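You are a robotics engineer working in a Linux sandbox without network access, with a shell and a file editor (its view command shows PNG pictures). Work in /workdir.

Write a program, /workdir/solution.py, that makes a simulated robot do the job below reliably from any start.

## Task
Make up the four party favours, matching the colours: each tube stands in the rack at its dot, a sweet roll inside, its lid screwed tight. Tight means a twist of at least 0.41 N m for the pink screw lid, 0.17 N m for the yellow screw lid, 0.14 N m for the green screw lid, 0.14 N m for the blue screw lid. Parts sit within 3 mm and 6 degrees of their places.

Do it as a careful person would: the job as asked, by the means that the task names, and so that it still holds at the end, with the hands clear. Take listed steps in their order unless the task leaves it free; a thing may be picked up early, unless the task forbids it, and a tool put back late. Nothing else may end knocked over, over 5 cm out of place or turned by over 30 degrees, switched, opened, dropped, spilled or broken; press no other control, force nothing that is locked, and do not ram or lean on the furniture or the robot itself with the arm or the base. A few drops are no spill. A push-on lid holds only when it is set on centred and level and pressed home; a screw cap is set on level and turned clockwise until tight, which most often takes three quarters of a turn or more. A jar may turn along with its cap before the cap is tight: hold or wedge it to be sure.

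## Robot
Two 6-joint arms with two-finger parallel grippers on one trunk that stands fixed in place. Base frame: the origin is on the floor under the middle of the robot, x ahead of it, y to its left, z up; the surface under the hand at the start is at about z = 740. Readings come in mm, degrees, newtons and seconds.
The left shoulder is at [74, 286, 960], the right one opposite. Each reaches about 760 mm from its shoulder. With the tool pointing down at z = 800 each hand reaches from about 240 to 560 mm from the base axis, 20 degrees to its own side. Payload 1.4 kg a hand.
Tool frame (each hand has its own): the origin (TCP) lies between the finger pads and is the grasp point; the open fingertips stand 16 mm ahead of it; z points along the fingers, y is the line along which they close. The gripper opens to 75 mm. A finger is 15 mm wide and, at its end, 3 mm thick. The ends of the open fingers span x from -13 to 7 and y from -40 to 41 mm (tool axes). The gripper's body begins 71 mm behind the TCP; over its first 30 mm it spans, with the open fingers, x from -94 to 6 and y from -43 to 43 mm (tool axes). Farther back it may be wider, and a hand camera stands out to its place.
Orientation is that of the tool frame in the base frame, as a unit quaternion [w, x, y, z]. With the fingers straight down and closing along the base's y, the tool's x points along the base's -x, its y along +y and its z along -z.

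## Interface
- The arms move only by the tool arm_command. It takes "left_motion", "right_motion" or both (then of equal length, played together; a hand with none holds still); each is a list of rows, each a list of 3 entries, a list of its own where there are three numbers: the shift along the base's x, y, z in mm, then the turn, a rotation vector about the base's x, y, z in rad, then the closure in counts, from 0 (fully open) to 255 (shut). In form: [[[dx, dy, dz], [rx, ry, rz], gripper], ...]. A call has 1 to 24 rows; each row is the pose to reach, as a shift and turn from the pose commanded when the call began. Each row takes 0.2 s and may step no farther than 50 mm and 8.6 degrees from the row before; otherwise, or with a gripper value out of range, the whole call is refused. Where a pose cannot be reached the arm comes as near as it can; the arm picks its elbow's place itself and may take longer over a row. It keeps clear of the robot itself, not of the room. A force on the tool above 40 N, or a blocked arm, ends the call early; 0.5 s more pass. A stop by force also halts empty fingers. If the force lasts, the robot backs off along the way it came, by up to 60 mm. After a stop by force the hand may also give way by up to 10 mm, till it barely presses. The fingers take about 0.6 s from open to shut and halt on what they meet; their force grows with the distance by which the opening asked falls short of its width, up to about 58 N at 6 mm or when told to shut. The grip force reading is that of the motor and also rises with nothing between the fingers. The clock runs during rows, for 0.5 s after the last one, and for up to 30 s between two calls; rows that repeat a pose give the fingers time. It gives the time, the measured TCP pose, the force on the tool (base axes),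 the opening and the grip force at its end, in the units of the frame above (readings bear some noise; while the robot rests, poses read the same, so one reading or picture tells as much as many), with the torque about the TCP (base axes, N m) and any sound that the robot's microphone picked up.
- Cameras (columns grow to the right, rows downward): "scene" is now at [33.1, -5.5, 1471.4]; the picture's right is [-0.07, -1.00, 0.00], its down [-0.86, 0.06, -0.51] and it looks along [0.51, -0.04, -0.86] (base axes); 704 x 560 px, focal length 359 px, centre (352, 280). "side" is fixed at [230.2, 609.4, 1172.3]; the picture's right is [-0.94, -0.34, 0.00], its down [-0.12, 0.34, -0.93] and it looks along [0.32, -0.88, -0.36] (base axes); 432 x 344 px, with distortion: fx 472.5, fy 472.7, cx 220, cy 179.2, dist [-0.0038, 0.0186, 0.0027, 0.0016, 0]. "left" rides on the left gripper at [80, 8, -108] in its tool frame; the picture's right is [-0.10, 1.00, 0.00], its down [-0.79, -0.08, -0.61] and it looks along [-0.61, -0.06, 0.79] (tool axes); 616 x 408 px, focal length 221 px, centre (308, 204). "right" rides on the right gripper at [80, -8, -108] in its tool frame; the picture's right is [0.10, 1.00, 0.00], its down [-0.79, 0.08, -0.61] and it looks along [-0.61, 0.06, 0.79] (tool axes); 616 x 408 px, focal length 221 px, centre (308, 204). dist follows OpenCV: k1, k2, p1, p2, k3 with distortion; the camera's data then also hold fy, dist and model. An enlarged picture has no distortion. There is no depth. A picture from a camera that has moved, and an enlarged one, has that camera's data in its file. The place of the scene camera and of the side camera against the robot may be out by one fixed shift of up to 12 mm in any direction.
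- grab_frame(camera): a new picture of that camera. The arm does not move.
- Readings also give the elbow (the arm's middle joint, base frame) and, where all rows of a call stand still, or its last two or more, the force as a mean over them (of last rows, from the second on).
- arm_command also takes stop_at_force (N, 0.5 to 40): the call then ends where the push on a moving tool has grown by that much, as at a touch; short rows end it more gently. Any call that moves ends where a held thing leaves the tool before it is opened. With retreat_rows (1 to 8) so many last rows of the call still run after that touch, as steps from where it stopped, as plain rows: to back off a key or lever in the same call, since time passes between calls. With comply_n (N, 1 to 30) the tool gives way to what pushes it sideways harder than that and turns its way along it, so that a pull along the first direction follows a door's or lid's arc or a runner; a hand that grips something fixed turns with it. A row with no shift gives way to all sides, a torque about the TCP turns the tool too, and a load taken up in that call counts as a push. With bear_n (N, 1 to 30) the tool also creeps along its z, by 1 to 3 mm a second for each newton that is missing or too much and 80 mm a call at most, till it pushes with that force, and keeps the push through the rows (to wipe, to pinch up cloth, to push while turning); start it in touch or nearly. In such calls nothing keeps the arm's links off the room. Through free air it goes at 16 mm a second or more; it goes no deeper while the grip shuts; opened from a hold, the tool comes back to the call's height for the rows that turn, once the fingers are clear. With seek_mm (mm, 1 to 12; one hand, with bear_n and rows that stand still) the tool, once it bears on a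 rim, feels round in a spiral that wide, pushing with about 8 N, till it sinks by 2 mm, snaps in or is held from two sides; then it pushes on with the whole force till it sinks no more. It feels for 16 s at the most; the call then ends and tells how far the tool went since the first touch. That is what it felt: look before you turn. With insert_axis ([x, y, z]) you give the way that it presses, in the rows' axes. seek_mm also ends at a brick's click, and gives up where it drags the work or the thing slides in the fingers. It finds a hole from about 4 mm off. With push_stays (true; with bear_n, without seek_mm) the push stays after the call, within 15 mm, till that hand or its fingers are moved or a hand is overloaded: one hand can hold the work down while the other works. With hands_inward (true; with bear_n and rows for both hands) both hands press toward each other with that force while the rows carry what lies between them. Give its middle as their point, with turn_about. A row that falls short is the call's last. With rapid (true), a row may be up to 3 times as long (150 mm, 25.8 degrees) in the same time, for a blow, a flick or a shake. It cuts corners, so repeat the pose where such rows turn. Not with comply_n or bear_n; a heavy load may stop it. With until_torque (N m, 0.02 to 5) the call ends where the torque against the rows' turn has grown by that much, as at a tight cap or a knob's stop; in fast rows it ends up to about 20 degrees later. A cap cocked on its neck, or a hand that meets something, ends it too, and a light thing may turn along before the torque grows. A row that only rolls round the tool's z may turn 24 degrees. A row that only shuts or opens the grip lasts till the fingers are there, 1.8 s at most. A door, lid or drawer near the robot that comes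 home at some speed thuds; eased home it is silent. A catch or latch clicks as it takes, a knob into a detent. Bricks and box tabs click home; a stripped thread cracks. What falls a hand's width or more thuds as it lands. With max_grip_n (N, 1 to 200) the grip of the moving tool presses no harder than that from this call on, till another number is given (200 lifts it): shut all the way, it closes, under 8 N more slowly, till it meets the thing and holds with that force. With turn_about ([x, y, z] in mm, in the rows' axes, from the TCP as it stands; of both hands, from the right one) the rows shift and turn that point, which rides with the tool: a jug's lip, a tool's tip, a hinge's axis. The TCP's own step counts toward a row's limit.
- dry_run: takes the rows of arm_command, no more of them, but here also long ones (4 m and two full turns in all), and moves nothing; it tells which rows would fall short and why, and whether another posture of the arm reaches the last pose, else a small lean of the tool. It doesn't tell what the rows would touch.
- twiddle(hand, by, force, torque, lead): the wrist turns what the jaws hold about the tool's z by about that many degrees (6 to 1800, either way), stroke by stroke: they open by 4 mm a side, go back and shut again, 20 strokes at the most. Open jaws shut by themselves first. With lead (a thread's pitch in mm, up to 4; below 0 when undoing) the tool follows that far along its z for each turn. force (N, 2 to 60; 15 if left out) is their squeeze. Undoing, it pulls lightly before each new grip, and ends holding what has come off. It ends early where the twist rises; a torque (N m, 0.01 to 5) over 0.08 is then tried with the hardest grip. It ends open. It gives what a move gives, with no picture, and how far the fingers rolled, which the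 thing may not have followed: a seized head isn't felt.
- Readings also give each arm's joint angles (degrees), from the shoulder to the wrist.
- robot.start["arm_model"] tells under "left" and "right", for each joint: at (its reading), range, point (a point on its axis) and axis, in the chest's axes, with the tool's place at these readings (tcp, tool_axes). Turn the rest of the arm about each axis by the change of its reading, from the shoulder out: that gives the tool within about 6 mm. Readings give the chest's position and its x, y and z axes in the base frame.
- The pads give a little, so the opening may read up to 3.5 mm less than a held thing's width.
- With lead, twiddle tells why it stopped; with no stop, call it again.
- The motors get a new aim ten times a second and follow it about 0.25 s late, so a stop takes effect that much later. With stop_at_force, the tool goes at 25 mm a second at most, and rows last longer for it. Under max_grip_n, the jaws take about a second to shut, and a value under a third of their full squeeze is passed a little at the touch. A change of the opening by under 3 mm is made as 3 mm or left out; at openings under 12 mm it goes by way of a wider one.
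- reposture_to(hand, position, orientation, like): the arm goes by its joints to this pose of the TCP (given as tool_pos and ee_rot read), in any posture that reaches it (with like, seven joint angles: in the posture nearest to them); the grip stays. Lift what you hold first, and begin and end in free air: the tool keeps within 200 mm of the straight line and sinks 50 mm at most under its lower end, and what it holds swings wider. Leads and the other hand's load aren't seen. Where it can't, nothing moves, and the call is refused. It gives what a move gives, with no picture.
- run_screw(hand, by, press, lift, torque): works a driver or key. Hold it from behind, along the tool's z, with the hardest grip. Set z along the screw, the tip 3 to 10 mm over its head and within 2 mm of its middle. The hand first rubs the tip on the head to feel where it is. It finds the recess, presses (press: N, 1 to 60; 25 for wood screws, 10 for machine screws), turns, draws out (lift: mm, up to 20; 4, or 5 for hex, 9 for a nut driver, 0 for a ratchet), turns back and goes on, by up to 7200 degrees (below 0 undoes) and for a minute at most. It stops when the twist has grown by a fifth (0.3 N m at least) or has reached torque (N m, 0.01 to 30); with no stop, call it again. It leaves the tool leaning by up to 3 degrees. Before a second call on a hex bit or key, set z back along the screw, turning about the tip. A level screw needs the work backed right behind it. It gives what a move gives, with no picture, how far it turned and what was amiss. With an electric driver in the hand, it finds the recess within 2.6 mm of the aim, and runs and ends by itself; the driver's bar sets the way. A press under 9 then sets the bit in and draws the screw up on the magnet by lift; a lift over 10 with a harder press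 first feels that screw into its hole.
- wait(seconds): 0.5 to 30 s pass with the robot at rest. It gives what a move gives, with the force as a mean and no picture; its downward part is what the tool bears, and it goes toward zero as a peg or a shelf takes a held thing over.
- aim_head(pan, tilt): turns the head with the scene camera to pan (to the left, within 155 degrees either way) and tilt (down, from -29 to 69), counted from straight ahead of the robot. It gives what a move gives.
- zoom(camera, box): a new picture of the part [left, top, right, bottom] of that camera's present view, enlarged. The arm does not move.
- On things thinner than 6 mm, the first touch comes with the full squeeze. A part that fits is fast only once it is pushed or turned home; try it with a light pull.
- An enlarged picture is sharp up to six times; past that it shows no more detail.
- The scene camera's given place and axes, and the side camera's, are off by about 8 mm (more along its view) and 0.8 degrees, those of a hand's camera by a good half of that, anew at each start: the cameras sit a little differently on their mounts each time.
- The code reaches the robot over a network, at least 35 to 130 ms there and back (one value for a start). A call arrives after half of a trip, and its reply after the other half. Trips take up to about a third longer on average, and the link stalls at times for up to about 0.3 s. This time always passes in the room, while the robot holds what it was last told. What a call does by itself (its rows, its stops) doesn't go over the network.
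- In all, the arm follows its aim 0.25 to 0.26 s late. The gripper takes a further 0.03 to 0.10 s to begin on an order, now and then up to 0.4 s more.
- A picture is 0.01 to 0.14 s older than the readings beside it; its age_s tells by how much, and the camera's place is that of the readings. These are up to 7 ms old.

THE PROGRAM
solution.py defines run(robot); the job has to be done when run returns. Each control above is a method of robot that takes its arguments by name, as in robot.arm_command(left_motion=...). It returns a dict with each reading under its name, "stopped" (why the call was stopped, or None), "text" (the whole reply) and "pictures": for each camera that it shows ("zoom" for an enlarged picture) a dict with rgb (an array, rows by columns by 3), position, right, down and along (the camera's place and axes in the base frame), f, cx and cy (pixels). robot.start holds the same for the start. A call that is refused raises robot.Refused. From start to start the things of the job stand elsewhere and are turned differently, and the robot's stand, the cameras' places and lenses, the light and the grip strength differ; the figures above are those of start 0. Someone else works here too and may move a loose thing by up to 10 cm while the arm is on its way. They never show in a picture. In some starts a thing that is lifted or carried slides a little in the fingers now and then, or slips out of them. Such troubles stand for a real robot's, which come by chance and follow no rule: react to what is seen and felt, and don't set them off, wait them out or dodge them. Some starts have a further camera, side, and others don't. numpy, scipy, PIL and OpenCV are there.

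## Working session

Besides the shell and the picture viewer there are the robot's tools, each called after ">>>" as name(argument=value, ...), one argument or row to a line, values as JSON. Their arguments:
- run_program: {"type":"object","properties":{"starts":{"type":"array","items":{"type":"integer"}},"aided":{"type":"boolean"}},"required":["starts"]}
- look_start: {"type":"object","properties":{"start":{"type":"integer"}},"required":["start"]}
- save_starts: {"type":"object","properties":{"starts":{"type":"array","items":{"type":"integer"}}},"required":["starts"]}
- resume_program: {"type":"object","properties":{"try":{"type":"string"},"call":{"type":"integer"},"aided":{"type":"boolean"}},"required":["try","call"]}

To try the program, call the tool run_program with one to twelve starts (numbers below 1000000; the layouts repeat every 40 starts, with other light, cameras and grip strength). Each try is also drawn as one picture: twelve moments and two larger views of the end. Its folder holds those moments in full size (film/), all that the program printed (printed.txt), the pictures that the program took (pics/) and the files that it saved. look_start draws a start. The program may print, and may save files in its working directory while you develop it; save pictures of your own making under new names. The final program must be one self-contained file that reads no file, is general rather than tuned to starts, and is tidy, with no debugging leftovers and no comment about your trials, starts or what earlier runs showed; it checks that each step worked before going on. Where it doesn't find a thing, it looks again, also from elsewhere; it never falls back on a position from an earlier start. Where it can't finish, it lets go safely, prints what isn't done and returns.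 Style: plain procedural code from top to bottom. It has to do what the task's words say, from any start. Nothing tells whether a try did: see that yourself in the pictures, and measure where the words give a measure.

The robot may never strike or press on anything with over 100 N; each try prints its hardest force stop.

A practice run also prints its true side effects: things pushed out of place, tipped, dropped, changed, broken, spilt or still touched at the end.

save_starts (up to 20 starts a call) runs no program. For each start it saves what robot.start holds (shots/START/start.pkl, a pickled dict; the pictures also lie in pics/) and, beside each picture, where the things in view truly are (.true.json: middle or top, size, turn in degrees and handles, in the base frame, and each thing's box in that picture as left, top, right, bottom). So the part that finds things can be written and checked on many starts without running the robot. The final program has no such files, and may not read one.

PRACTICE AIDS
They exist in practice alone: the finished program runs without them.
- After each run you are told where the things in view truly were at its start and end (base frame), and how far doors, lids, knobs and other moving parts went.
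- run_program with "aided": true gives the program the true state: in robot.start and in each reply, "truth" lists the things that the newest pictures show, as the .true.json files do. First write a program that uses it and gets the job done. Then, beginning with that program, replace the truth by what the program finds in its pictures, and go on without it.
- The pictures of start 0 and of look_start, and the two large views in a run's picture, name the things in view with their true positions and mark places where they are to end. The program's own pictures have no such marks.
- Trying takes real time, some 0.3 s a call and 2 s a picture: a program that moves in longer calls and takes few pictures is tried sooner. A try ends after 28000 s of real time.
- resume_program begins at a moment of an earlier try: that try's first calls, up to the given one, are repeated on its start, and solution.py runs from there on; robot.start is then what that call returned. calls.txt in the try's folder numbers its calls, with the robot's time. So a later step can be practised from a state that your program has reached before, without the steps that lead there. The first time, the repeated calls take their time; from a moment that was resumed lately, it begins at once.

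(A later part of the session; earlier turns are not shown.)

```bash
cd /workdir; cat src/p5_motion.py
```

```text
# ---------------------------------------------------------------- moving and looking

NOW = {}
HANDS = {}
SIGHTINGS = []


def reading(hand):
    w, x, y, z = NOW[hand + '_ee_rot']
    return np.array(NOW[hand + '_tool_pos'], float), Rotation.from_quat([x, y, z, w]).as_matrix()


def tool(hand):
    return on_map(hand, *reading(hand))


def gap(hand):
    return NOW[hand + '_finger_gap']


def require(condition, trouble):
    """Break off the present step unless the condition holds."""
    if not condition:
        raise RuntimeError(trouble)


def play(robot, hand, poses, **options):
    """Send poses as rows. They count from where the hand has got to, which takes out the sag of the arm."""
    (p0, R0), *aims = (as_read(hand, *pose) for pose in [tool(hand), *poses])
    rows = [[(p - p0).tolist(), Rotation.from_matrix(R @ R0.T).as_rotvec().tolist(), HANDS[hand]['closure']] for p, R in aims]
    NOW.update(robot.arm_command(**{hand + '_motion': rows}, **options))
    for holder, state in HANDS.items():
        if state['load'] and gap(holder) < state['width'] - 6:
            state['load'] = None
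            require(False, 'it slipped out of the fingers')
    return NOW['stopped']


def try_move(robot, hand, p, R, step=42, **options):
    """Go to a pose, easing in and out; returns why the arm stopped short, if it did."""
    for _ in range(6):
        start = tool(hand)
        poses = sweep(hand, start, (p, R), np.linspace(0, 1, 9))
        length = sum(max(np.linalg.norm(b[0] - a[0]) / step, np.degrees(Rotation.from_matrix(b[1] @ a[1].T).magnitude()) / 7.2)
                     for a, b in zip(poses, poses[1:]))
        count = int(length * math.pi / 2) + 1
        shares = 0.5 - 0.5 * np.cos(np.linspace(0, math.pi, min(count, 22) + 1)[1:])
        poses = sweep(hand, start, (p, R), shares * min(1.0, 22 / count))
        stopped = play(robot, hand, poses + poses[-1:], **options)
        if stopped or count <= 22:
            return stopped
    return None


def move(robot, hand, p, R, within=None, **options):
    """Go to a pose, and correct what the arm's friction leaves till it is within so many mm."""
    for _ in range(3 if within else 1):
        stopped = try_move(robot, hand, p, R, **options)
        require(not stopped, f'the {hand} hand was stopped: {stopped}')
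        if within and np.linalg.norm(tool(hand)[0] - p) < within:
            break
    require(not within or np.linalg.norm(tool(hand)[0] - p) < within + 5, f'the {hand} hand fell short')


def edge_to(robot, hand, p, R):
    """Go to a pose nearby, always arriving from above and from the same side so as to take up the play in the gears."""
    aside = 5 * unit(np.cross(UP, p - shoulder(hand))) + 8 * UP
    if np.linalg.norm(tool(hand)[0] - p) > 12 or not np.allclose(R, tool(hand)[1], atol=0.05):
        move(robot, hand, p + aside, R, step=12)
    stopped = play(robot, hand, [(p + share * aside, R) for share in (1, 1, 0.66, 0.33, 0, 0)])
    require(not stopped, f'the {hand} hand was stopped: {stopped}')


def shift_by(robot, hand, offset, **options):
    p, R = tool(hand)
    move(robot, hand, p + offset, R, **options)


def set_gap(robot, hand, width):
    HANDS[hand].update(closure=int(round(255 * (1 - min(width, 75) / 75))), load=None)
    play(robot, hand, [tool(hand)] * 2)


def squeeze(robot, hand, thing, force, width):
    """Shut the fingers on a thing, check its width and note how it lies in the hand."""
    HANDS[hand].update(closure=255, width=width)
    play(robot, hand, [tool(hand)] * 3, max_grip_n=force)
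    require(abs(gap(hand) + 1 - width) < 4, 'the grip has the wrong width')
    p, R = tool(hand)
    axis = thing['frame'][:, 2]
    spin = onto(axis, unit(axis - (axis @ R[:, 1]) * R[:, 1]))
    take(hand, {**thing, 'foot': p + spin @ (thing['foot'] - p), 'frame': spin @ thing['frame']})


def take(hand, thing):
    p, R = tool(hand)
    HANDS[hand]['load'] = {**thing, 'foot': R.T @ (thing['foot'] - p), 'frame': R.T @ thing['frame']}


def held(hand):
    """The hand's load where it is now."""
    p, R = tool(hand)
    load = HANDS[hand]['load']
    return {**load, 'foot': p + R @ load['foot'], 'frame': R @ load['frame']}


def pose_to_stand(hand, foot, axis, R):
    """The tool pose, with axes near R, at which the hand's load stands at foot along axis."""
    load = HANDS[hand]['load']
    R = onto(R @ load['frame'][:, 2], axis) @ R
    return foot - R @ load['foot'], R


def travel(robot, world, hand, p, R, *ignored):
    """Go to a pose over whatever stands in the way."""
    load = HANDS[hand]['load']
    points = np.vstack([hand_points(gap(hand))] + ([body_points(load)] if load else []))
    for waypoint in plan_path(world, hand, tool(hand), (p, R), points, *ignored):
        if np.linalg.norm(waypoint[0] - tool(hand)[0]) > 4 or not np.allclose(waypoint[1], tool(hand)[1], atol=0.03):
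            move(robot, hand, *waypoint, step=28 if load else 42)


def park(robot, world, hand):
    """Take a hand out of the scene camera's view."""
    p, R = on_map(hand, np.array([250.0, 430.0 * SIDE[hand], 1020.0]), attitude(0, 10))
    if np.linalg.norm(tool(hand)[0] - p) > 30:
        if world:
            travel(robot, world, hand, p, R)
        else:
            move(robot, hand, p, R)


def zoom(robot, camera, box):
    picture = robot.zoom(camera=camera, box=[float(side) for side in box])['pictures']['zoom']
    return {key: picture[key] if key == 'rgb' else np.array(picture[key], float)
            for key in ('rgb', 'position', 'right', 'down', 'along', 'f', 'cx', 'cy')}


def look(robot, hand, points, margin):
    """A picture from a hand's camera, enlarged to show the points with a margin in mm."""
    lens = robot.start['pictures'][hand]
    place = mounted(hand, *tool(hand), HANDS[hand]['mount'])
    view = {**lens, **place}
    size = np.array(lens['rgb'].shape[1::-1], float)
    pixels = np.clip(project(view, points), 0, size)
    scale = pixels_per_mm(view, np.mean(points, 0))
    extent = np.ptp(pixels, axis=0) + 2 * margin * scale
    half = size / 2 * np.clip(max(*(extent / size), scale / 4.5), 1 / 6, 1)
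    centre = np.clip((pixels.min(0) + pixels.max(0)) / 2, half, size - half)
    return develop({**zoom(robot, hand, [*(centre - half), *(centre + half)]), **place})


def hide_others(cam, thing, *ignored):
    """The picture without the mapped things that may stand in front of this one."""
    def depth(other):
        return (middle(other) - cam['position']) @ unit(middle(thing) - cam['position'])

    names = [name(other) for other in (thing, *ignored)]
    return hide(cam, *(body_points(other) for other in NOW['loose'] if name(other) not in names
                       and (middle(other) - cam['position']) @ cam['along'] > 20
                       and (thing['kind'] == 'rack' or depth(other) < depth(thing))))


def locate(cam, thing, within, lean):
    """The thing as a hand's camera shows it, within so many mm and degrees of where it is expected."""
    best, doubts = (thing, 0.0), (within / 5, 1 + within / 10, lean)
    template = {**thing, 'kind': 'tube'} if thing['kind'] == 'filled' else thing
    for place, match in [*itertools.islice(spots(cam, template, within), 3), spot(cam, template, 0)]:
        seen = {**thing, 'foot': place['foot']}
        for _ in range(2):
            if match > 0.2 and best[1] < 0.8:
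                seen, quality = fit(recolour(cam, seen), thing, doubts, middle(seen) - middle(thing))
                quality -= 0.02 * (((middle(seen) - middle(thing)) / np.array(doubts)[[0, 0, 1]]) ** 2).sum()
                best = max(best, (seen, quality), key=lambda result: result[1])
    locate.last, locate.q = best
    require(best[1] > 0.4, f"the {name(thing)} isn't where it was")
    return best[0]


def see(robot, hand, thing, within, lean=1.0):
    return locate(hide_others(look(robot, hand, body_points(thing), within + 6), thing), thing, within, lean)


def learn(hand, mapped, seen):
    """Reckon the arms' errors anew with this sighting of a mapped thing; returns it as it then appears."""
    p, R = tool(hand)
    axis = seen['frame'][:, 2]
    effects = error_effects(hand, *reading(hand), middle(seen) - p)
    effects[3:] = np.cross(effects[3:].T, axis).T
    miss = np.append(middle(mapped) - middle(seen), mapped['frame'][:, 2] - axis)
    lean = 5 if not upright(mapped) else 1.5 if mapped['kind'] in ('lid', 'roll', 'rack') else 0.5
    noise = np.array([3.5, 3.5, 2, *np.radians([lean] * 3)])
    SIGHTINGS.append((effects / noise[:, None], (miss + effects @ ERRORS) / noise))
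    A, b = (np.array(column) for column in zip(*SIGHTINGS))
    for _ in range(10):
        weighted = A / (1 + ((b - A @ ERRORS) ** 2).sum(1) / 15)[:, None, None]
        ERRORS[:] = np.linalg.solve(np.vstack(weighted).T @ np.vstack(A) + np.diag(ERROR_SIZES ** -2.0),
                                    np.vstack(weighted).T @ b.ravel())
    q, S = tool(hand)
    return {**seen, 'foot': q + S @ R.T @ (seen['foot'] - p), 'frame': S @ R.T @ seen['frame']}


def in_plain_view(hand, thing):
    """Whether the thing lies ahead of the hand's camera and not behind a finger."""
    p, R = tool(hand)
    sight, points = unit((middle(thing) - p) @ R - CAMERA), hand_points(gap(hand))
    fingers = points[points[:, 2] > -75] - CAMERA
    return angle_between(sight, unit([-0.5, 0, 1])) < 32 and np.linalg.norm(np.cross(fingers, sight), axis=1).min() > 12


def learn_arm(robot, hand):
    """Sight the nearest mapped things from some high poses, so as to know the arm's errors before it works."""
    side = SIDE[hand]
    for x, y, z, yaw, tilt in ((280, 160, 980, -30, 10), (350, 40, 950, -10, 10), (430, 130, 960, -45, 30)):
        p = np.array([x, y * side, z], float)
        move(robot, hand, *on_map(hand, p, attitude(yaw * side, tilt)))
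        ahead = [thing for thing in NOW['loose'] if in_plain_view(hand, thing)]
        for thing in sorted(ahead, key=lambda thing: (thing['kind'] != 'tube', np.linalg.norm(middle(thing) - p)))[:3]:
            with contextlib.suppress(RuntimeError):
                learn(hand, thing, see(robot, hand, thing, 80, 5))
    park(robot, None, hand)


def calibrate(robot, hand):
    """Measure how the hand's camera sits, against its own fingers over the pale table."""
    side, results = SIDE[hand], []
    set_gap(robot, hand, 75)
    for y, yaw, tilt in ((230, -50, 0), (200, -20, 0), (230, -30, 45)):
        move(robot, hand, np.array([270.0, y * side, 980.0]), attitude(yaw * side, tilt))
        results.append(fit_mount(hand, develop(zoom(robot, hand, [178, 110, 438, 282])), gap(hand)))
        if results[-1][1] > 0.65:
            break
    HANDS[hand]['mount'] = max(results, key=lambda result: result[1])[0]


def scene_picture(robot, columns):
    """The table as one large picture, joined from enlarged parts of the scene camera's view."""
    lens = NOW['scene']
    corners = [[x, y, z] for x, z in ((AREA[0, 0] + 20, TABLE), (AREA[1, 0] - 20, TABLE + 90)) for y in AREA[:, 1] * 0.92]
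    size = np.array(lens['rgb'].shape[1::-1], float)
    pixels = np.clip(project(lens, corners), 0, size)
    low, extent = pixels.min(0), np.ptp(pixels, axis=0)
    rows = columns - 1
    tile = size * max(extent[0] / columns / size[0], extent[1] / rows / size[1]) * (1.02 if rows > 1 else 1)
    cam = None
    for y, x in itertools.product(np.linspace(0, extent[1] - tile[1], rows), np.linspace(0, extent[0] - tile[0], columns)):
        corner = np.clip(low + [x, y], 0, size - tile)
        part = zoom(robot, 'scene', [*corner, *(corner + tile)])
        cam = cam or {**part, 'rgb': np.zeros((*(extent * size / tile)[::-1].astype(int), 3), np.uint8)}
        warp = np.array([[1, 0, cam['cx'] - part['cx']], [0, 1, cam['cy'] - part['cy']]])
        cv2.warpAffine(part['rgb'], warp, cam['rgb'].shape[1::-1], cam['rgb'], borderMode=cv2.BORDER_TRANSPARENT)
    return develop(cam)


def view_from_hand(robot, world, hand):
    """A picture of the table from a raised hand."""
    p = np.array([270.0, 150.0 * SIDE[hand], 1000.0])
    move(robot, hand, *on_map(hand, p, attitude(0, 0)))
    cam = look(robot, hand, [p + [200, 0, -250]], 1000)
    park(robot, world, hand)
    return cam


def survey(robot, old, tight, troubled):
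    """Map the table with the hands out of the way; what isn't plain is sought closer up, then from the hands."""
    for hand in SIDE:
        park(robot, old, hand)
    rack, parts, scene = old and old['rack'], {colour: {} for colour in COLOURS}, None
    for columns, hand in ((2, None), (3, None), (0, 'right'), (0, 'left')):
        cam = view_from_hand(robot, old, hand) if hand else scene_picture(robot, columns)
        scene = scene or cam
        if not (rack and hand):
            rack = find_rack(cam, rack)
        for colour in COLOURS:
            if rack and least_trust(parts[colour]) < 0.4:
                fallen = troubled or old and not all(upright(thing) for thing in old['parts'][colour].values())
                found = find_parts(cam, colour, rack, STAGES[2:] if colour in tight else STAGES, fallen)
                parts[colour] = max(parts[colour], found, key=least_trust)
        if min(least_trust(found) for found in parts.values()) >= (0.3 if columns > 2 else 0.4):
            break
    require(rack, "the rack isn't to be seen")
    world = {'rack': rack, 'parts': parts}
    world['foreign'], world['room'] = map_table(scene, all_things(world))
    NOW['loose'] = all_things(world)[1:]
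    return world
```

```bash
cd /workdir; cat src/p6_job.py; cat src/dbg.py
```

```text
# ---------------------------------------------------------------- the steps of the job

def first_sight(hand, mapped, seen):
    """Learn from the first sighting of a mapped thing; the step's plan holds only if it hasn't been moved."""
    seen = learn(hand, mapped, seen)
    require(np.linalg.norm(middle(seen) - middle(mapped)) < 22, f"the {name(mapped)} isn't where the map has it")
    return seen


def over(thing, R, clear):
    """The grasp pose, raised till the fingertips are so far above the thing."""
    p = grasp_point(thing, R)
    tips = p[2] + min((R @ [x, 0, 16])[2] for x in (-6, 8))
    return p + UP * (body_points(thing)[:, 2].max() + clear - tips), R


def approach(robot, world, hand, thing, R):
    """Bring the open hand just above a mapped thing; returns it as seen, and the tool's axes set true to it."""
    set_gap(robot, hand, opening(thing['kind'], 90 - angle_between(thing['frame'][:, 2], R[:, 1])))
    travel(robot, world, hand, *over(thing, R, 30))
    seen = first_sight(hand, thing, see(robot, hand, thing, 40, 2))
    R = onto(thing['frame'][:, 2], seen['frame'][:, 2]) @ R
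    move(robot, hand, *over(seen, R, 8))
    return seen, R


def close_in(robot, hand, thing, R, force):
    """From just above a thing, make sure that it keeps still, come down round it and grip it."""
    for _ in range(4):
        before, thing = thing, see(robot, hand, thing, 20)
        R = onto(before['frame'][:, 2], thing['frame'][:, 2]) @ R
        if np.linalg.norm(over(thing, R, 8)[0] - tool(hand)[0]) > 4:
            move(robot, hand, *over(thing, R, 8))
        if np.linalg.norm(middle(thing) - middle(before)) < 6:
            move(robot, hand, grasp_point(thing, R), R, 1.8, stop_at_force=20)
            HANDS[hand]['origin'] = None
            squeeze(robot, hand, thing, force, 2 * BULK[thing['kind']][0])
            return thing
    require(False, f'the {name(thing)} is moving')


def check_load(robot, hand):
    """See how the load hangs; where the picture doesn't tell, the fingers still feel that it is there."""
    with contextlib.suppress(RuntimeError):
        take(hand, see(robot, hand, held(hand), 14, 4))


def lift(robot, hand, mapped, height):
    HANDS[hand]['origin'] = mapped
    shift_by(robot, hand, height * UP, step=15)
    check_load(robot, hand)


def let_go(robot, hand):
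    """Open the fingers and draw them up off the load."""
    thing = held(hand)
    set_gap(robot, hand, opening(thing['kind']) - 4)
    R = tool(hand)[1]
    shift_by(robot, hand, UP * (over(thing, R, 25)[0] - grasp_point(thing, R))[2], step=20)
    return thing


def lower_till_touch(robot, hand, depth):
    """Go down till the load bears on something, at most so far."""
    p, R = tool(hand)
    for _ in range(6):
        stopped = try_move(robot, hand, p - depth * UP, R, 5, stop_at_force=6)
        before = tool(hand)[0][2]
        try_move(robot, hand, tool(hand)[0] - 4 * UP, R, 2)
        if before - tool(hand)[0][2] < 2:
            try_move(robot, hand, tool(hand)[0] + 3 * UP, R, 2)
            return
        if not stopped:
            break
    require(False, 'nothing bears the load')


def set_on_table(robot, world, hand, there, R):
    """Carry the load to a free spot and leave it there."""
    foot, axis = there['foot'], there['frame'][:, 2]
    travel(robot, world, hand, *pose_to_stand(hand, foot + 30 * UP, axis, R), there)
    check_load(robot, hand)
    move(robot, hand, *pose_to_stand(hand, foot + 18 * UP, axis, R), 5)
    lower_till_touch(robot, hand, 45)
    let_go(robot, hand)


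def put_down(robot, world, hand):
    """Put a lifted load back, or on the nearest free spot that the hand can reach as it holds it."""
    origin, load = HANDS[hand]['origin'], held(hand)
    axis = HANDS[hand]['load']['frame'][:, 2]
    tilt = math.degrees(math.atan2(-axis[0], -axis[2]))
    shift_by(robot, hand, UP * np.clip(TABLE + 110 - load['foot'][2], 0, 35), step=15)
    for place in [origin['foot'] * [1, 1, 0] + TABLE * UP] + free_spots(world, origin, load['foot']):
        for there in resting_poses(world, origin, place, -55 < tilt < 78):
            _, room, R = best_grasp(world, hand, there, tilt)
            if room > 2:
                return set_on_table(robot, world, hand, there, R)
    lower_till_touch(robot, hand, 200)
    let_go(robot, hand)


def sight_both(robot, hand, target, within=12):
    """Measure the load and its target in one picture; returns the target."""
    load = held(hand)
    mouth, axis = socket(target, load['colour'])
    around = mouth + np.array([[-50, -70, 0], [50, 70, 0]]) if target['kind'] == 'rack' else body_points(target)
    cam = look(robot, hand, np.vstack([body_points(load), around]), within * (4 if target['kind'] == 'rack' else 1))
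    if load['kind'] != 'roll' or (load['foot'] - mouth) @ axis > -15:
        with contextlib.suppress(RuntimeError):
            take(hand, locate(cam, load, 14, 4))
        cam = hide(cam, body_points(held(hand)))
    return locate(hide_others(cam, target, load), target, within, within / 15)


def offset_from(hand, target):
    """Where the load's foot is from the target's opening, in the target's axes."""
    return (held(hand)['foot'] - socket(target, HANDS[hand]['load']['colour'])[0]) @ target['frame']


def line_up(robot, hand, target, R, height, tolerance, nudge=0.0):
    """Bring the load's foot to a height over the target's opening till the camera shows it centred."""
    for attempt in range(7):
        mouth, axis = socket(target, HANDS[hand]['load']['colour'])
        aim = height * axis + nudge * unit(np.cross(R[:, 1], axis))
        edge_to(robot, hand, *pose_to_stand(hand, mouth + aim, axis, R))
        target = sight_both(robot, hand, target)
        miss = offset_from(hand, target) - aim @ target['frame']
        if math.hypot(*miss[:2]) < tolerance + 0.15 * attempt and abs(miss[2]) < 3.5:
            return target
    require(False, f"the load won't line up with the {target['kind']}")


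def bring_over(robot, world, plan):
    """Carry the load over its target, sight that and come nearer."""
    hand, target = plan['hand'], plan['target']
    mouth = socket(target, plan['thing']['colour'])[0]
    travel(robot, world, hand, *pose_to_stand(hand, mouth + hover(plan['tilt']) * UP, UP, plan['end']), plan['thing'])
    seen = first_sight(hand, target, sight_both(robot, hand, target, 30))
    return line_up(robot, hand, seen, plan['end'], 12, 4.0)


def sink(robot, hand, target, depth):
    """Lower the load's foot so far past the target's opening; returns the target, and whether the load went freely."""
    p, R = tool(hand)
    goal = p - (offset_from(hand, target)[2] + depth) * target['frame'][:, 2]
    move(robot, hand, goal, R, step=4)
    with contextlib.suppress(RuntimeError):
        target = sight_both(robot, hand, target)
    load, miss = held(hand), offset_from(hand, target) + [0, 0, depth]
    return target, (max(miss[2], (tool(hand)[0] - goal)[2]) < 4.5 and math.hypot(*miss[:2]) < (3 if load['kind'] == 'lid' else 5)
                    and angle_between(load['frame'][:, 2], target['frame'][:, 2]) < 6)


def engage(robot, hand, target, R, tolerance, depths):
    """Sink the load on or into its target by stages; where it catches on the rim, lift it and try beside that."""
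    for nudge in (0, 1.0, -1.0, 0, 2.0, -2.0):
        target = line_up(robot, hand, target, R, 4.5, tolerance, nudge)
        for depth in depths:
            target, free = sink(robot, hand, target, depth)
            if not free:
                break
        else:
            return target
        shift_by(robot, hand, (10 - offset_from(hand, target)[2]) * UP, step=10)
        target = sight_both(robot, hand, target)
    require(False, f"the load catches on the {target['kind']}")


def put_roll_in(robot, hand, tube, R):
    """Lower the roll into the middle of the tube till the fingertips are just above the rim."""
    tube = engage(robot, hand, tube, R, 1.2, [8])
    load = HANDS[hand]['load']
    tips = min((np.array([x, 0, 16]) - load['foot']) @ load['frame'][:, 2] for x in (-6, 8))
    for depth in (tips - 8, tips - 4, tips - 4, tips - 4):
        shift_by(robot, hand, -tube['frame'] @ (offset_from(hand, tube) + [0, 0, depth]), step=8)
        tube = sight_both(robot, hand, tube)
        miss = offset_from(hand, tube) + [0, 0, tips - 4]
        if math.hypot(*miss[:2]) < 1.0 and miss[2] < 2.5:
            break
    require(offset_from(hand, tube)[2] < -30, "the roll won't go in")


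def transfer(robot, world, plan):
    """Pick a thing up and put it where the plan says."""
    hand, thing = plan['hand'], plan['thing']
    close_in(robot, hand, *approach(robot, world, hand, thing, plan['start']), GRIP[thing['kind']][1])
    lift(robot, hand, thing, 22)
    if plan['target'] is None:
        set_on_table(robot, world, hand, plan['there'], plan['end'])
        return
    target = bring_over(robot, world, plan)
    if thing['kind'] == 'roll':
        put_roll_in(robot, hand, target, plan['end'])
    else:
        depths = (7, BULK['tube'][1] - LID_REST) if thing['kind'] == 'lid' else (11, RACK_TOP - HOLE_FLOOR)
        engage(robot, hand, target, plan['end'], 0.6, depths)
    let_go(robot, hand)


def screw_down(robot, world, hand, favour):
    """Run the lid down its thread while pressing the tube on the table; ends gripping the lid."""
    first, last = stroke_yaws(hand, favour['foot'])
    seen, R = approach(robot, world, hand, favour, attitude(first, 0))
    for stroke in range(7):
        seen = close_in(robot, hand, seen, R, GRIP['capped'][1])
        if seen['lid'] < LID_SEAT + (0.9 if stroke < 3 else 2):
            return
        p, R = tool(hand)
        angles = np.linspace(0, first - last, 20)
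        press = max(7, 13 * (np.linalg.norm((p - shoulder(hand))[:2]) / 442) ** 1.5)
        stopped = play(robot, hand, [(p - press / 2 * UP, R)] + [(p - press * UP, turn(R[:, 2], angle) @ R) for angle in angles]
                       + [(p - share * press * UP, turn(R[:, 2], angles[-1]) @ R) for share in (0.5, 0.1, 0.1)])
        require(not stopped, f'the lid would not turn: {stopped}')
        set_gap(robot, hand, opening('capped'))
        move(robot, hand, over(seen, R, 14)[0], tool(hand)[1])
        move(robot, hand, *over(seen, R, 8))
    require(False, "the lid won't go down its thread")


def twist_on(hand):
    """The twist between the two hands."""
    return (NOW[hand + '_wrist_torque'][2] - NOW[OTHER[hand] + '_wrist_torque'][2]) / 2


def hold_from_side(robot, hand, favour, R):
    """Grip the foot of a favour that hangs in the other hand."""
    set_gap(robot, hand, 62)
    p = point_on(favour, HOLD_HEIGHT)
    inner = p - 230 * unit(R[:, 2] * [1, 1, 0])
    move(robot, hand, np.array([inner[0], inner[1], 1000.0]), attitude(heading(R[:, 2]), 35))
    HANDS[hand]['beside'] = True
    move(robot, hand, p - 70 * R[:, 2], R)
    for back, within in ((32, 45), (2, 12)):
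        favour = see(robot, hand, favour, within, within / 12)
        true = onto(UP, favour['frame'][:, 2]) @ R
        move(robot, hand, point_on(favour, HOLD_HEIGHT) - back * true[:, 2], true, 1.5, step=15)
    squeeze(robot, hand, favour, 200, 2 * BULK['tube'][0])


def tighten(robot, hand, colour, span):
    """Turn the lid against the other hand, stroke by stroke, till the twist shows that it is tight."""
    R_first, straining = tool(hand)[1], 0
    for _ in range(8):
        favour = held(hand)
        squeeze(robot, hand, favour, 200, 2 * BULK['lid'][0])
        p, R = tool(hand)
        for _ in range(60):
            turned = np.degrees(Rotation.from_matrix(tool(hand)[1] @ R.T).as_rotvec() @ R[:, 2])
            if turned > span - 6:
                break
            step = 3 if twist_on(hand) > 0.1 else 7
            play(robot, hand, [(p, turn(R[:, 2], turned + angle) @ R) for angle in (step / 2, step, step)])
            straining += twist_on(hand) > TIGHT[colour] + 0.05
            if twist_on(hand) > TIGHT[colour] + 0.19 or straining > 14:
                return
        set_gap(robot, hand, opening('capped') - 4)
        move(robot, hand, p, R_first)
        favour = see(robot, hand, favour, 16, 3)
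        R = onto(-R_first[:, 2], favour['frame'][:, 2]) @ R_first
        move(robot, hand, grasp_point(favour, R), R, 1.5)
        take(hand, favour)
    require(False, "the lid won't get tight")


def release_side(robot, hand):
    """Open the hand that holds from the side and draw it back."""
    set_gap(robot, hand, 62)
    p, R = tool(hand)
    move(robot, hand, p - 70 * R[:, 2], R)
    HANDS[hand]['beside'] = False
    inner = p - 230 * unit(R[:, 2] * [1, 1, 0])
    move(robot, hand, np.array([inner[0], inner[1], 1000.0]), attitude(heading(R[:, 2]), 35))
    park(robot, None, hand)


def close_favour(robot, world, hand, favour, tight):
    """Screw a resting lid down, tighten it in the air and stand the favour back."""
    meeting = plan_meeting(world, hand, favour)
    require(meeting, 'there is no room for both hands')
    screw_down(robot, world, hand, favour)
    lift(robot, hand, favour, 32)
    first, last = meeting['yaws']
    travel(robot, world, hand, *pose_to_stand(hand, meeting['foot'], held(hand)['frame'][:, 2], attitude(first, 0)), favour)
    other = OTHER[hand]
    hold_from_side(robot, other, held(hand), meeting['side'])
    tighten(robot, hand, favour['colour'], first - last)
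    tight.add(favour['colour'])
    release_side(robot, other)
    put_down(robot, world, hand)


def clear_hands(robot, world):
    """After a step has been broken off: put down what the hands hold and draw them clear."""
    for hand in SIDE:
        if HANDS[hand]['beside']:
            top = OTHER[hand]
            if HANDS[hand]['load'] and not HANDS[top]['load']:
                favour, HANDS[hand]['load'] = held(hand), None
                squeeze(robot, top, favour, GRIP['capped'][1], 2 * BULK['lid'][0])
            release_side(robot, hand)
    for hand in SIDE:
        if HANDS[hand]['load'] and HANDS[hand]['origin']:
            put_down(robot, world, hand)
        elif tool(hand)[0][2] < 900 or HANDS[hand]['load']:
            if HANDS[hand]['closure'] == 255:
                set_gap(robot, hand, HANDS[hand]['width'] + 12)
            move(robot, hand, *raised(hand, tool(hand), tool(hand)[0][2] + 40), step=20)


# ---------------------------------------------------------------- choosing what to do

def next_step(world, colour, tight):
    """The next step for one colour, as a plan with its clearance."""
    parts, rack = world['parts'][colour], world['rack']
    for thing in parts.values():
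        if not upright(thing):
            return plan_stand_up(world, thing)
    if colour in tight:
        return plan_transfer(world, parts['capped'], thing_at('capped', colour, hole(rack, colour)), rack)
    tube = parts.get('tube') or parts.get('filled') or parts['capped']
    hand = screwing_hand(world, tube)
    if 'capped' in parts:
        return {'room': ROOMY, 'hand': hand, 'screw': tube} if hand else NO_PLAN
    if not hand:
        return plan_move_aside(world, tube, screwing_hand)
    kind, height = ('roll', 30) if 'roll' in parts else ('lid', LID_REST)
    return plan_transfer(world, parts[kind], thing_at(kind, colour, point_on(tube, height)), tube)


def make_room(world, colour, tight):
    """A step that moves one of the colour's parts, or a neighbour, so that its next step has room."""
    def suits(world, there):
        plan = next_step(world, colour, tight)
        return plan['room'] >= ROOMY and ('screw' in plan or plan['target'] or name(plan['thing']) != name(there))

    def distance(thing):
        return min(np.linalg.norm(thing['foot'] - part['foot']) for part in world['parts'][colour].values())

    loose = [thing for owner, parts in world['parts'].items() for kind, thing in parts.items()
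             if upright(thing) and kind != 'racked' and (kind != 'capped' or owner in tight)]
    for thing in sorted(loose, key=distance)[:7]:
        if thing['colour'] == colour or suits(changed(world, {**thing, 'foot': -UP}), thing):
            plan = plan_move_aside(world, thing, suits, spacing=70)
            if plan['room'] >= 5:
                return plan
    return NO_PLAN


def choose_step(world, tight, efforts):
    """The step that has room, for the favour that is furthest on and has given the least trouble."""
    parts = world['parts']
    waiting = [colour for colour in COLOURS if parts[colour] and 'racked' not in parts[colour] and efforts[colour] < 24]
    best = NO_PLAN
    for planner in (next_step, make_room):
        for colour in sorted(waiting, key=lambda colour: (efforts[colour] // 8, len(parts[colour]))):
            best = max(best, {**planner(world, colour, tight), 'colour': colour}, key=lambda plan: plan['room'])
            if best['room'] >= (ROOMY if planner is next_step else 5):
                return best
        if best['room'] >= 5:
            break
    return best if best['room'] > 1 else None


def run(robot):
    NOW.update(robot.start)
    SIGHTINGS.clear()
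    FAILED_GRASPS.clear()
    ERRORS[:] = 0
    for hand in SIDE:
        HANDS[hand] = {'closure': 0, 'load': None, 'width': 0, 'origin': None, 'beside': False, 'mount': np.zeros(6)}
    for hand in sorted(SIDE, key=lambda hand: abs(tool(hand)[0][1])):
        calibrate(robot, hand)
        park(robot, None, hand)
    NOW.update(robot.aim_head(pan=0, tilt=60))
    NOW['scene'] = robot.grab_frame(camera='scene')['pictures']['scene']

    world, tight, efforts, troubled = None, set(), dict.fromkeys(COLOURS, 0), False
    for _ in range(70):
        plan = None
        try:
            clear_hands(robot, world)
            world, troubled = survey(robot, world, tight, troubled), False
            if not SIGHTINGS:
                for hand in SIDE:
                    learn_arm(robot, hand)
            plan = choose_step(world, tight, efforts)
            if not plan:
                break
            efforts[plan['colour']] += 1
            if 'screw' in plan:
                close_favour(robot, world, plan['hand'], plan['screw'], tight)
            else:
                transfer(robot, world, plan)
        except (RuntimeError, robot.Refused) as trouble:
            print(f'{trouble}; looking again')
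            troubled = True
            if plan and 'thing' in plan:
                FAILED_GRASPS.extend((name(plan['thing']), plan[end]) for end in ('start', 'end'))

    undone = [colour for colour in COLOURS if colour not in tight or 'racked' not in world['parts'][colour]]
    print('Not finished: ' + ', '.join(undone) if undone else 'All four favours are tight and stand in the rack.')


# ================= development logging (not part of the final program)
import pickle as _pickle, time as _time, traceback as _tb
np.set_printoptions(precision=1, suppress=True, linewidth=250)
_D = {'n': 0, 'truth': {}, 'calls': 0, 'log': []}
_G = globals()
_NAMES = {'lid': 'screw lid', 'roll': 'sweet roll', 'tube': 'banded tube'}
def _wrap(name):
    def deco(f):
        orig = _G[name]
        _G[name] = lambda *a, **k: f(orig, *a, **k)
    return deco
class _Robot:
    def __init__(self, r): self._r = r; self.start = r.start; self.Refused = r.Refused
    def __getattr__(self, name):
        f = getattr(self._r, name)
        def g(**k):
            _D['calls'] += 1
            r = f(**k)
            for t in r.get('truth', []): _D['truth'][t['name']] = {**t, 'call': _D['calls']}
            return r
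        return g
def _tell(colour):
    T = _D['truth']
    if T and colour in COLOURS:
        return ' | '.join('%s %s y%s t%s' % (k, [int(v) for v in T[colour + ' ' + n]['centre']], int(T[colour + ' ' + n]['yaw']), T[colour + ' ' + n]['tilt']) for k, n in _NAMES.items() if colour + ' ' + n in T and T[colour + ' ' + n]['call'] == _D['calls'])
    return ''
@_wrap('play')
def _(orig, robot, hand, poses, **o):
    try:
        return orig(robot, hand, poses, **o)
    finally:
        p, R = tool(hand)
        print('  #%d %.1f %s n%d' % (_D['calls'], NOW['clock'], hand[0], len(poses)), p, 'err', p - poses[-1][0], '%.1f' % np.degrees(Rotation.from_matrix(R @ poses[-1][1].T).magnitude()), 'j6 %d' % NOW[hand + '_joint angles'][6], 'F', np.array(NOW[hand + '_wrist_force']), 'Tz', NOW[hand + '_wrist_torque'][2], NOW[OTHER[hand] + '_wrist_torque'][2], 'gap', gap(hand), NOW[hand + '_grasp_force'], o or '', NOW['stopped'] or '', *[l for l in NOW['text'].split('\n') if 'reach' in l or 'sound' in l or 'heard' in l or 'itself' in l])
@_wrap('locate')
def _(orig, cam, thing, within, lean):
    try: return orig(cam, thing, within, lean)
    finally:
        s, q = locate.last, locate.q
        print('    fit #%d %s %s q%.2f' % (_D['calls'], s['colour'], s['kind'], q), s['foot'], 'moved', middle(s) - middle(thing), 'lean', np.degrees(s['frame'][:2, 2]), 'lid %.1f' % s['lid'] if s['kind'] == 'capped' else '', _tell(s['colour']))
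        _D['log'].append((_D['calls'], {k: cam[k] for k in ('position', 'right', 'down', 'along', 'f', 'cx', 'cy')}, thing, s, q, dict(_D['truth']), (within, lean)))
@_wrap('learn')
def _(orig, hand, mapped, seen):
    r = orig(hand, mapped, seen); print('    learn', hand[0], name(mapped), middle(seen) - middle(mapped), '->', middle(r) - middle(mapped), np.degrees(r['frame'][:2, 2])); return r
@_wrap('sink')
def _(orig, *a):
    r = orig(*a); print('    sunk', a[3], 'free' if r[1] else 'CAUGHT'); return r
@_wrap('sight_both')
def _(orig, *a):
    r = orig(*a); print('    both:', (held(a[1])['foot'] - socket(r, held(a[1])['colour'])[0]) @ r['frame']); return r
@_wrap('survey')
def _(orig, *a):
    w = orig(*a)
    print('SURVEY #%d' % _D['calls'], 'rack', w['rack']['foot'][:2], *['%s:%s' % (c[0], ','.join('%s%s%s%.2f' % (k[:3], '' if upright(t) else '/%d' % heading(t['frame'][:, 2]), t['foot'][:2].astype(int), t['trust']) for k, t in w['parts'][c].items())) for c in COLOURS])
    for c in COLOURS:
        if _D['truth'] and (len(w['parts'][c]) < 3 and 'racked' not in w['parts'][c] or a[3]): print('   true', c, ' | '.join('%s %s y%s t%s' % (k, [int(v) for v in t['centre']], int(t['yaw']), t['tilt']) for k, n in _NAMES.items() for t in [_D['truth'].get(c + ' ' + n)] if t))
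    return w
@_wrap('choose_step')
def _(orig, *a):
    p = orig(*a)
    if p: print('STEP', p['colour'], p['hand'], 'room %.0f' % p['room'], *(['screw'] if 'screw' in p else [p['thing']['kind'], '->', p['target'] and p['target']['kind'], p['there']['foot'], 'tilt %.0f' % angle_between(p['end'][:, 2], -UP)]))
    return p
for _name in ('approach', 'close_in', 'lift', 'let_go', 'lower_till_touch', 'bring_over', 'line_up', 'sink', 'screw_down', 'hold_from_side', 'tighten', 'release_side', 'put_down', 'set_on_table'):
    def _say(orig, *a, _name=_name, **k):
        print(' >', _name); return orig(*a, **k)
    _wrap(_name)(_say)
@_wrap('require')
def _(orig, c, t):
    if not c: print('TROUBLE #%d' % _D['calls'], t)
    if not c and not any(f.name == 'learn_arm' for f in _tb.extract_stack()): _D.setdefault('troubles', []).append('#%d %s' % (_D['calls'], t))
    if len(_D.get('troubles', [])) > _D.get('most', 14): raise KeyboardInterrupt
    return orig(c, t)
_run = run
def run(robot):
    import sys, io, contextlib
    out = io.StringIO(); t0 = _time.time()
    try:
        with contextlib.redirect_stdout(out):
            try: _run(_Robot(robot))
            except KeyboardInterrupt: print('too many troubles')
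            except Exception: print(_tb.format_exc())
    finally:
        open('log.txt', 'w').write(out.getvalue())
        print('errors', ERRORS[:6], ERRORS[15:21], ERRORS[30:]); _pickle.dump((_D['log'], HANDS, ERRORS), open('fits.pkl', 'wb'))
        print('troubles:', _D.get('troubles'), 'real %.0f s' % (_time.time() - t0)); print(*out.getvalue().strip().split('\n')[-1:])
```

```bash
cd /workdir/dev; cat lg.py show.py ed.py; python3 lg.py 025_start61 855 905 | cut -c1-220
```

```text
# lg.py run from to  : compact log between calls
import sys,glob,re
run=glob.glob('/workdir/runs/'+sys.argv[1]+'*')[0]; a,b=int(sys.argv[2]),int(sys.argv[3]); skip=sys.argv[4] if len(sys.argv)>4 else None
n=0; prev=None
for l in open(run+'/log.txt'):
    m=re.search(r'#(\d+)',l)
    if m: n=int(m.group(1))
    if a<=n<=b and not (skip and re.search(skip,l)):
        l=re.sub(r'\s+',' ',l.strip()).replace('[ ','[').replace(' ]',']').replace("'",'')
        print(l[:230])
# show.py run cols scale call...   -> dev/m.png with fitted edges
import sys, glob, pickle, re, cv2, numpy as np
sys.path.insert(0, '/workdir')
import importlib.util
def load_sol():
    src = ''.join(open(f).read() for f in sorted(glob.glob('/workdir/src/p[1-9]_*.py')))
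    import types
    m = types.ModuleType('sol'); exec(compile(src, 'sol', 'exec'), m.__dict__); return m
S = load_sol()
def zoom_files(run):
    files = sorted(glob.glob(run + '/pics/*_zoom.png'), key=lambda f: int(f.split('/')[-1].split('_')[0]))
    calls = [int(l.split()[0].strip(':.')) for l in open(run + '/calls.txt') if re.search(r'\bzoom\b', l)]
    return dict(zip(calls, files))
def picture(run, call):
    return cv2.imread(zoom_files(run)[call])[:, :, ::-1].copy()
if __name__ == '__main__':
    run = glob.glob('/workdir/runs/' + sys.argv[1] + '*')[0]
    cols, sc = int(sys.argv[2]), float(sys.argv[3])
    log = pickle.load(open(run + '/fits.pkl', 'rb'))[0]
    ims = []
    for c in sys.argv[4:]:
        plain = c.endswith('p'); c = int(c.rstrip('p'))
        im = picture(run, c)[:, :, ::-1].copy()
        k = sc * 616 / im.shape[1]
        im = cv2.resize(im, None, fx=k, fy=k, interpolation=cv2.INTER_AREA)
        last = {}
        for call, cam, exp, seen, q, truth, *_ in log:
            if call == c and not plain: last[seen['kind']] = (cam, seen, q)
        for cam, seen, q in last.values():
            for u in S.project(cam, S.thing_edges(cam['position'], seen, True)[0]):
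                cv2.circle(im, tuple(int(v) for v in np.clip((u + .5) * k, -9999, 9999)), 1, (0, 0, 255), -1)
        cv2.putText(im, str(c), (5, 18), 0, 0.6, (0, 255, 255), 2)
        canvas = np.zeros((int(sc * 410), int(sc * 617), 3), np.uint8); h = min(canvas.shape[0], im.shape[0]); canvas[:h, :im.shape[1]] = im[:h]
        ims.append(canvas)
    while len(ims) % cols: ims.append(ims[0] * 0)
    cv2.imwrite('/workdir/dev/m.png', np.vstack([np.hstack(ims[i:i + cols]) for i in range(0, len(ims), cols)]))
def sub(p, a, b, n=1):
    p = '/workdir/src/' + p
    s = open(p).read(); assert s.count(a) >= 1, a; open(p, 'w').write(s.replace(a, b) if n == 0 else s.replace(a, b, n))
def block(p, start, end, new):
    p = '/workdir/src/' + p
    s = open(p).read(); a = s.index(start); b = s.index(end, a + 1) if end else len(s)
    open(p, 'w').write(s[:a] + new + s[b:])
#855 1358.2 l n2 [247.9 433.3 1020.] err [0.2 -0.4 -0.2] 0.0 j6 -32 F [0.7 0.2 -0.4] Tz 0.02 0.0 gap 58.8 0.1
#856 1362.3 l n18 [417.7 95.5 883.7] err [-0.6 0.5 0.7] 0.4 j6 2 F [-2.4 1.1 0.8] Tz -0.01 0.03 gap 58.8 0.1
fit #857 blue capped q1.17 [424.4 91. 740.9] moved [0.7 -1.6 0.9] lean [-0.3 0.1] lid 76.0 lid [425, 87, 824] y-127 t0 | roll [424, 89, 782] y12 t0 | tube [425, 87, 785] y-160 t0
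learn l blue capped [0.7 -1.6 0.9] -> [0.4 -1.4 0.7] [-0.3 0.1]
#858 1363.5 l n2 [417.7 93. 863.3] err [-0.9 -0.7 1.6] 0.3 j6 2 F [-0.1 0.8 1.1] Tz -0.02 0.0 gap 58.8 0.1
> close_in
fit #859 blue capped q1.08 [423.4 91.3 740.5] moved [-0.7 -0.1 -0.2] lean [-0.3 -0.1] lid 75.7 lid [425, 87, 824] y-127 t0 | roll [424, 89, 782] y12 t0 | tube [425, 87, 785] y-160 t0
#860 1365.7 l n3 [419.2 94.1 833.7] err [1.4 0.6 0.6] 0.4 j6 2 F [0.3 -0.5 1.4] Tz -0.01 0.02 gap 58.8 0.1 {stop_at_force: 20}
#861 1367.5 l n3 [418.9 94.2 832.6] err [-0.3 0.1 -1.1] 0.3 j6 3 F [-0.8 -0.1 0.1] Tz -0.03 0.03 gap 39.8 35.1 {max_grip_n: 40}
> lift
#862 1368.9 l n4 [418.2 94.8 851.9] err [-0.7 0.6 -2.7] 0.4 j6 3 F [1. -0.3 -1.8] Tz -0.01 0.01 gap 39.8 35.1
fit #863 blue capped q1.06 [422. 93.4 759.7] moved [-0.2 1.3 -0.1] lean [0. -0.2] lid 75.3 lid [424, 88, 843] y-127 t0 | roll [422, 90, 800] y11 t1 | tube [424, 88, 803] y-161 t0
> bring_over
#864 1370.5 l n4 [418.4 95.8 891.7] err [0.2 1. -0.3] 0.2 j6 2 F [0.5 0.4 -1.4] Tz -0.02 -0.01 gap 39.8 35.5
#865 1373.7 l n13 [604.9 29.4 897.2] err [0.7 -2.2 0.9] 0.5 j6 -31 F [-6.6 3.1 -0.1] Tz 0.01 -0.01 gap 39.8 34.7
fit #866 blue capped q1.09 [606.9 24.9 804.5] moved [0.4 -0.6 -0.4] lean [0.4 -0.] lid 75.4 lid [607, 19, 891] y-163 t1 | roll [606, 22, 849] y-25 t1 | tube [607, 19, 851] y164 t1
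fit #866 brown rack q0.82 [582.4 -68.3 737.4] moved [-0.4 -0.1 -2.6] lean [-0.1 0.]
both: [-2.6 -0.7 33.1]
learn l brown rack [-0.4 -0.1 -2.6] -> [-0.3 -0.2 -2.1] [-0.1 0.1]
> line_up
#867 1375.5 l n3 [605.6 38.6 882.2] err [-0.8 1.9 -2.3] 0.3 j6 -32 F [-6.6 1.4 -2.1] Tz 0.06 -0.03 gap 39.8 35.5
#868 1377.3 l n6 [603.6 31.9 877.3] err [-0.5 -0.3 0.8] 0.2 j6 -32 F [4.1 -1. -0.1] Tz 0.0 -0.01 gap 39.8 35.1
fit #869 blue capped q1.02 [605.5 28.5 785.] moved [-0.4 0.9 0.4] lean [0.4 -0.3] lid 75.2 lid [607, 24, 870] y-163 t0 | roll [607, 27, 827] y-24 t1 | tube [607, 24, 830] y164 t0
fit #869 brown rack q0.64 [581.7 -70.6 740.2] moved [-0.8 -2. 2.3] lean [0. 0.2]
both: [2.7 0.6 11.3]
> line_up
#870 1379.9 l n6 [602.8 30. 870.3] err [-0.3 -0. -0.3] 0.4 j6 -31 F [3.2 -1.4 -0.7] Tz -0.05 -0.01 gap 39.8 35.6
fit #871 blue capped q0.92 [605.2 25.7 778.4] moved [-0.3 0.4 0.3] lean [-0.2 0.5] lid 74.9 lid [607, 22, 863] y-163 t1 | roll [607, 24, 820] y-25 t1 | tube [607, 22, 823] y163 t1
fit #871 brown rack q0.62 [581.2 -70.8 739.7] moved [-0.4 -0.3 -0.5] lean [0. 0.1]
both: [0.4 -0.1 4.9]
> sink
#872 1382.9 l n8 [602.8 29.2 860.3] err [0. -0.8 5.9] 0.4 j6 -31 F [2.7 -0.2 5.5] Tz -0.01 0.02 gap 39.8 35.6
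fit #873 blue capped q1.10 [605.2 24.3 768.3] moved [-0. -0.1 -0.1] lean [-0.2 0.8] lid 75.0 lid [607, 21, 854] y-163 t1 | roll [607, 23, 812] y-24 t1 | tube [607, 21, 815] y164 t1
TROUBLE #873 the brown rack isnt where it was
fit #873 brown rack q0.32 [580.9 -70.3 738.3] moved [-0.4 0.2 -1.4] lean [-0.1 -0.3]
sunk 11 CAUGHT
#874 1385.0 l n4 [602.1 28.8 868.7] err [-0.6 -0.4 -6.8] 0.2 j6 -31 F [0.1 0.2 -1.3] Tz 0.0 -0.01 gap 39.8 35.1
fit #875 blue capped q1.05 [604. 24.8 776.8] moved [-0.1 0.4 0.1] lean [0.1 0.3] lid 74.9 lid [606, 21, 861] y-163 t1 | roll [606, 23, 818] y-24 t1 | tube [606, 20, 822] y164 t1
TROUBLE #875 the brown rack isnt where it was
fit #875 brown rack q0.35 [581. -70.9 739.6] moved [-0.2 -0.1 -0.2] lean [-0. 0.]
the brown rack isnt where it was; looking again
> put_down
#876 1387.4 l n5 [603.3 29. 904.1] err [1.2 0.2 0.5] 0.2 j6 -31 F [-0.1 -0.1 -1.9] Tz -0.02 0.01 gap 39.8 35.1
> set_on_table
#877 1391.5 l n17 [419.9 90.4 864.5] err [0.4 -1.4 2.7] 0.6 j6 38 F [0.1 0.1 -0.1] Tz 0.01 -0.01 gap 39.8 35.0
fit #878 blue capped q1.10 [424.8 92. 772.2] moved [0.9 0.1 -0.5] lean [-0.3 -0.5] lid 75.3 lid [427, 88, 855] y-92 t1 | roll [425, 88, 813] y47 t0 | tube [428, 88, 816] y-125 t1
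#879 1392.7 l n2 [418.3 93.3 850.6] err [-0.7 1.5 0.3] 0.3 j6 39 F [0.5 -0.7 1.4] Tz 0.0 -0.03 gap 39.8 35.1
> lower_till_touch
#880 1395.0 l n16 [420.2 93.1 833.4] err [1.9 -0.2 27.8] 0.5 j6 39 F [-1.2 1.2 -0.2] Tz -0.02 0.01 gap 39.8 35.2 {stop_at_force: 6} stopped in row 9 (left hand): the force on the tool changed by as much as was asked; the
#881 1396.7 l n5 [420.7 93.8 832.3] err [0.5 0.7 2.9] 0.7 j6 39 F [-2.3 1.1 4.6] Tz 0.01 0.0 gap 39.8 35.0
#882 1398.0 l n4 [421.5 93.6 833.3] err [0.9 -0.2 -2.] 0.4 j6 38 F [-2. 1. 0.3] Tz 0.02 -0.04 gap 39.8 35.1
> let_go
#883 1399.2 l n2 [420.3 94. 832.8] err [-1.2 0.4 -0.6] 0.2 j6 39 F [-0.2 0.6 0.3] Tz 0.02 0.01 gap 54.7 0.0
#884 1400.8 l n5 [419.9 93.2 877.7] err [-0.4 -0.8 -0.4] 0.5 j6 39 F [0.9 2.3 -0.8] Tz 0.02 -0.02 gap 54.7 0.0
#885 1405.0 l n18 [249.7 433.4 1019.2] err [0.6 0.3 -1.6] 0.2 j6 -32 F [-0.3 0.3 -1.3] Tz 0.02 0.01 gap 54.7 0.0
#894 1413.2 r n12 [265.5 -156.2 1000.2] err [-0.4 0.3 0.2] 0.2 j6 30 F [-0.5 -1.3 0.7] Tz 0.04 -0.01 gap 62.2 0.1
#896 1416.4 r n12 [249.8 -429. 1018.9] err [1.4 0.3 -0.] 0.5 j6 -31 F [0.8 -1. 0.9] Tz -0.02 0.01 gap 62.2 0.0
SURVEY #896 rack [582.8 -68.2] p:rac[559 -164]1.00 y:rac[574 -100]1.00 g:rac[590 -36]1.00 b:cap[424 93]0.81
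true pink lid [558, -169, 832] y-7 t0 | roll [559, -171, 790] y47 t0 | tube [558, -169, 793] y105 t0
true yellow lid [574, -107, 832] y-117 t0 | roll [573, -106, 790] y39 t0 | tube [574, -107, 793] y171 t0
true green lid [589, -43, 832] y1 t0 | roll [588, -42, 790] y111 t0 | tube [589, -43, 793] y57 t0
true blue lid [427, 88, 824] y-91 t0 | roll [425, 89, 782] y47 t0 | tube [427, 89, 785] y-125 t0
STEP blue left room 20 capped -> rack [606.4 28. 748.] tilt 45
> approach
#897 1417.8 l n2 [249.9 433.4 1019.5] err [0.1 -0.1 -0.1] 0.0 j6 -32 F [0.1 -0.2 -1.2] Tz 0.01 -0.01 gap 58.8 0.1
#898 1422.0 l n18 [419. 93.1 884.4] err [-0.3 0.4 1.4] 0.4 j6 39 F [-1.1 1.4 0.] Tz -0.03 -0.02 gap 58.8 0.0
fit #899 blue capped q1.22 [424.6 93.3 740.6] moved [0. -0.9 0.6] lean [0.2 -0.3] lid 75.7 lid [427, 88, 824] y-91 t0 | roll [425, 89, 782] y47 t0 | tube [427, 89, 785] y-125 t0
learn l blue capped [0. -0.9 0.6] -> [0.1 -0.9 0.6] [0.2 -0.2]
#900 1423.2 l n2 [419.1 89.5 863.1] err [-0.4 -2.1 1.4] 0.2 j6 39 F [0.7 0. 0.8] Tz -0.05 0.01 gap 58.8 0.0
> close_in
fit #901 blue capped q1.14 [423.9 92.8 740.8] moved [-0.8 -0.5 0.3] lean [0.2 -0.3] lid 75.5 lid [427, 88, 824] y-91 t0 | roll [425, 89, 782] y47 t0 | tube [427, 89, 785] y-125 t0
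#902 1425.3 l n3 [419.2 91.7 833.7] err [0.5 0.7 0.2] 0.6 j6 39 F [-0.1 -0.1 0.6] Tz 0.02 0.0 gap 58.8 0.1 {stop_at_force: 20}
#903 1427.3 l n3 [419.3 91.4 832.1] err [0.1 -0.3 -1.6] 0.3 j6 39 F [0.7 -0.6 1.7] Tz -0.02 0.0 gap 39.8 35.3 {max_grip_n: 40}
> lift
#904 1428.7 l n4 [418.6 92.7 852.5] err [-0.7 1.3 -1.6] 0.2 j6 39 F [-0.5 -0.7 -2.1] Tz 0.0 -0.04 gap 39.8 34.8
fit #905 blue capped q1.03 [423.4 94.7 761.1] moved [0. 0.4 -0.1] lean [-0. -0.7] lid 75.4 lid [426, 89, 844] y-91 t0 | roll [423, 90, 802] y47 t0 | tube [426, 90, 805] y-125 t0
> bring_over
```

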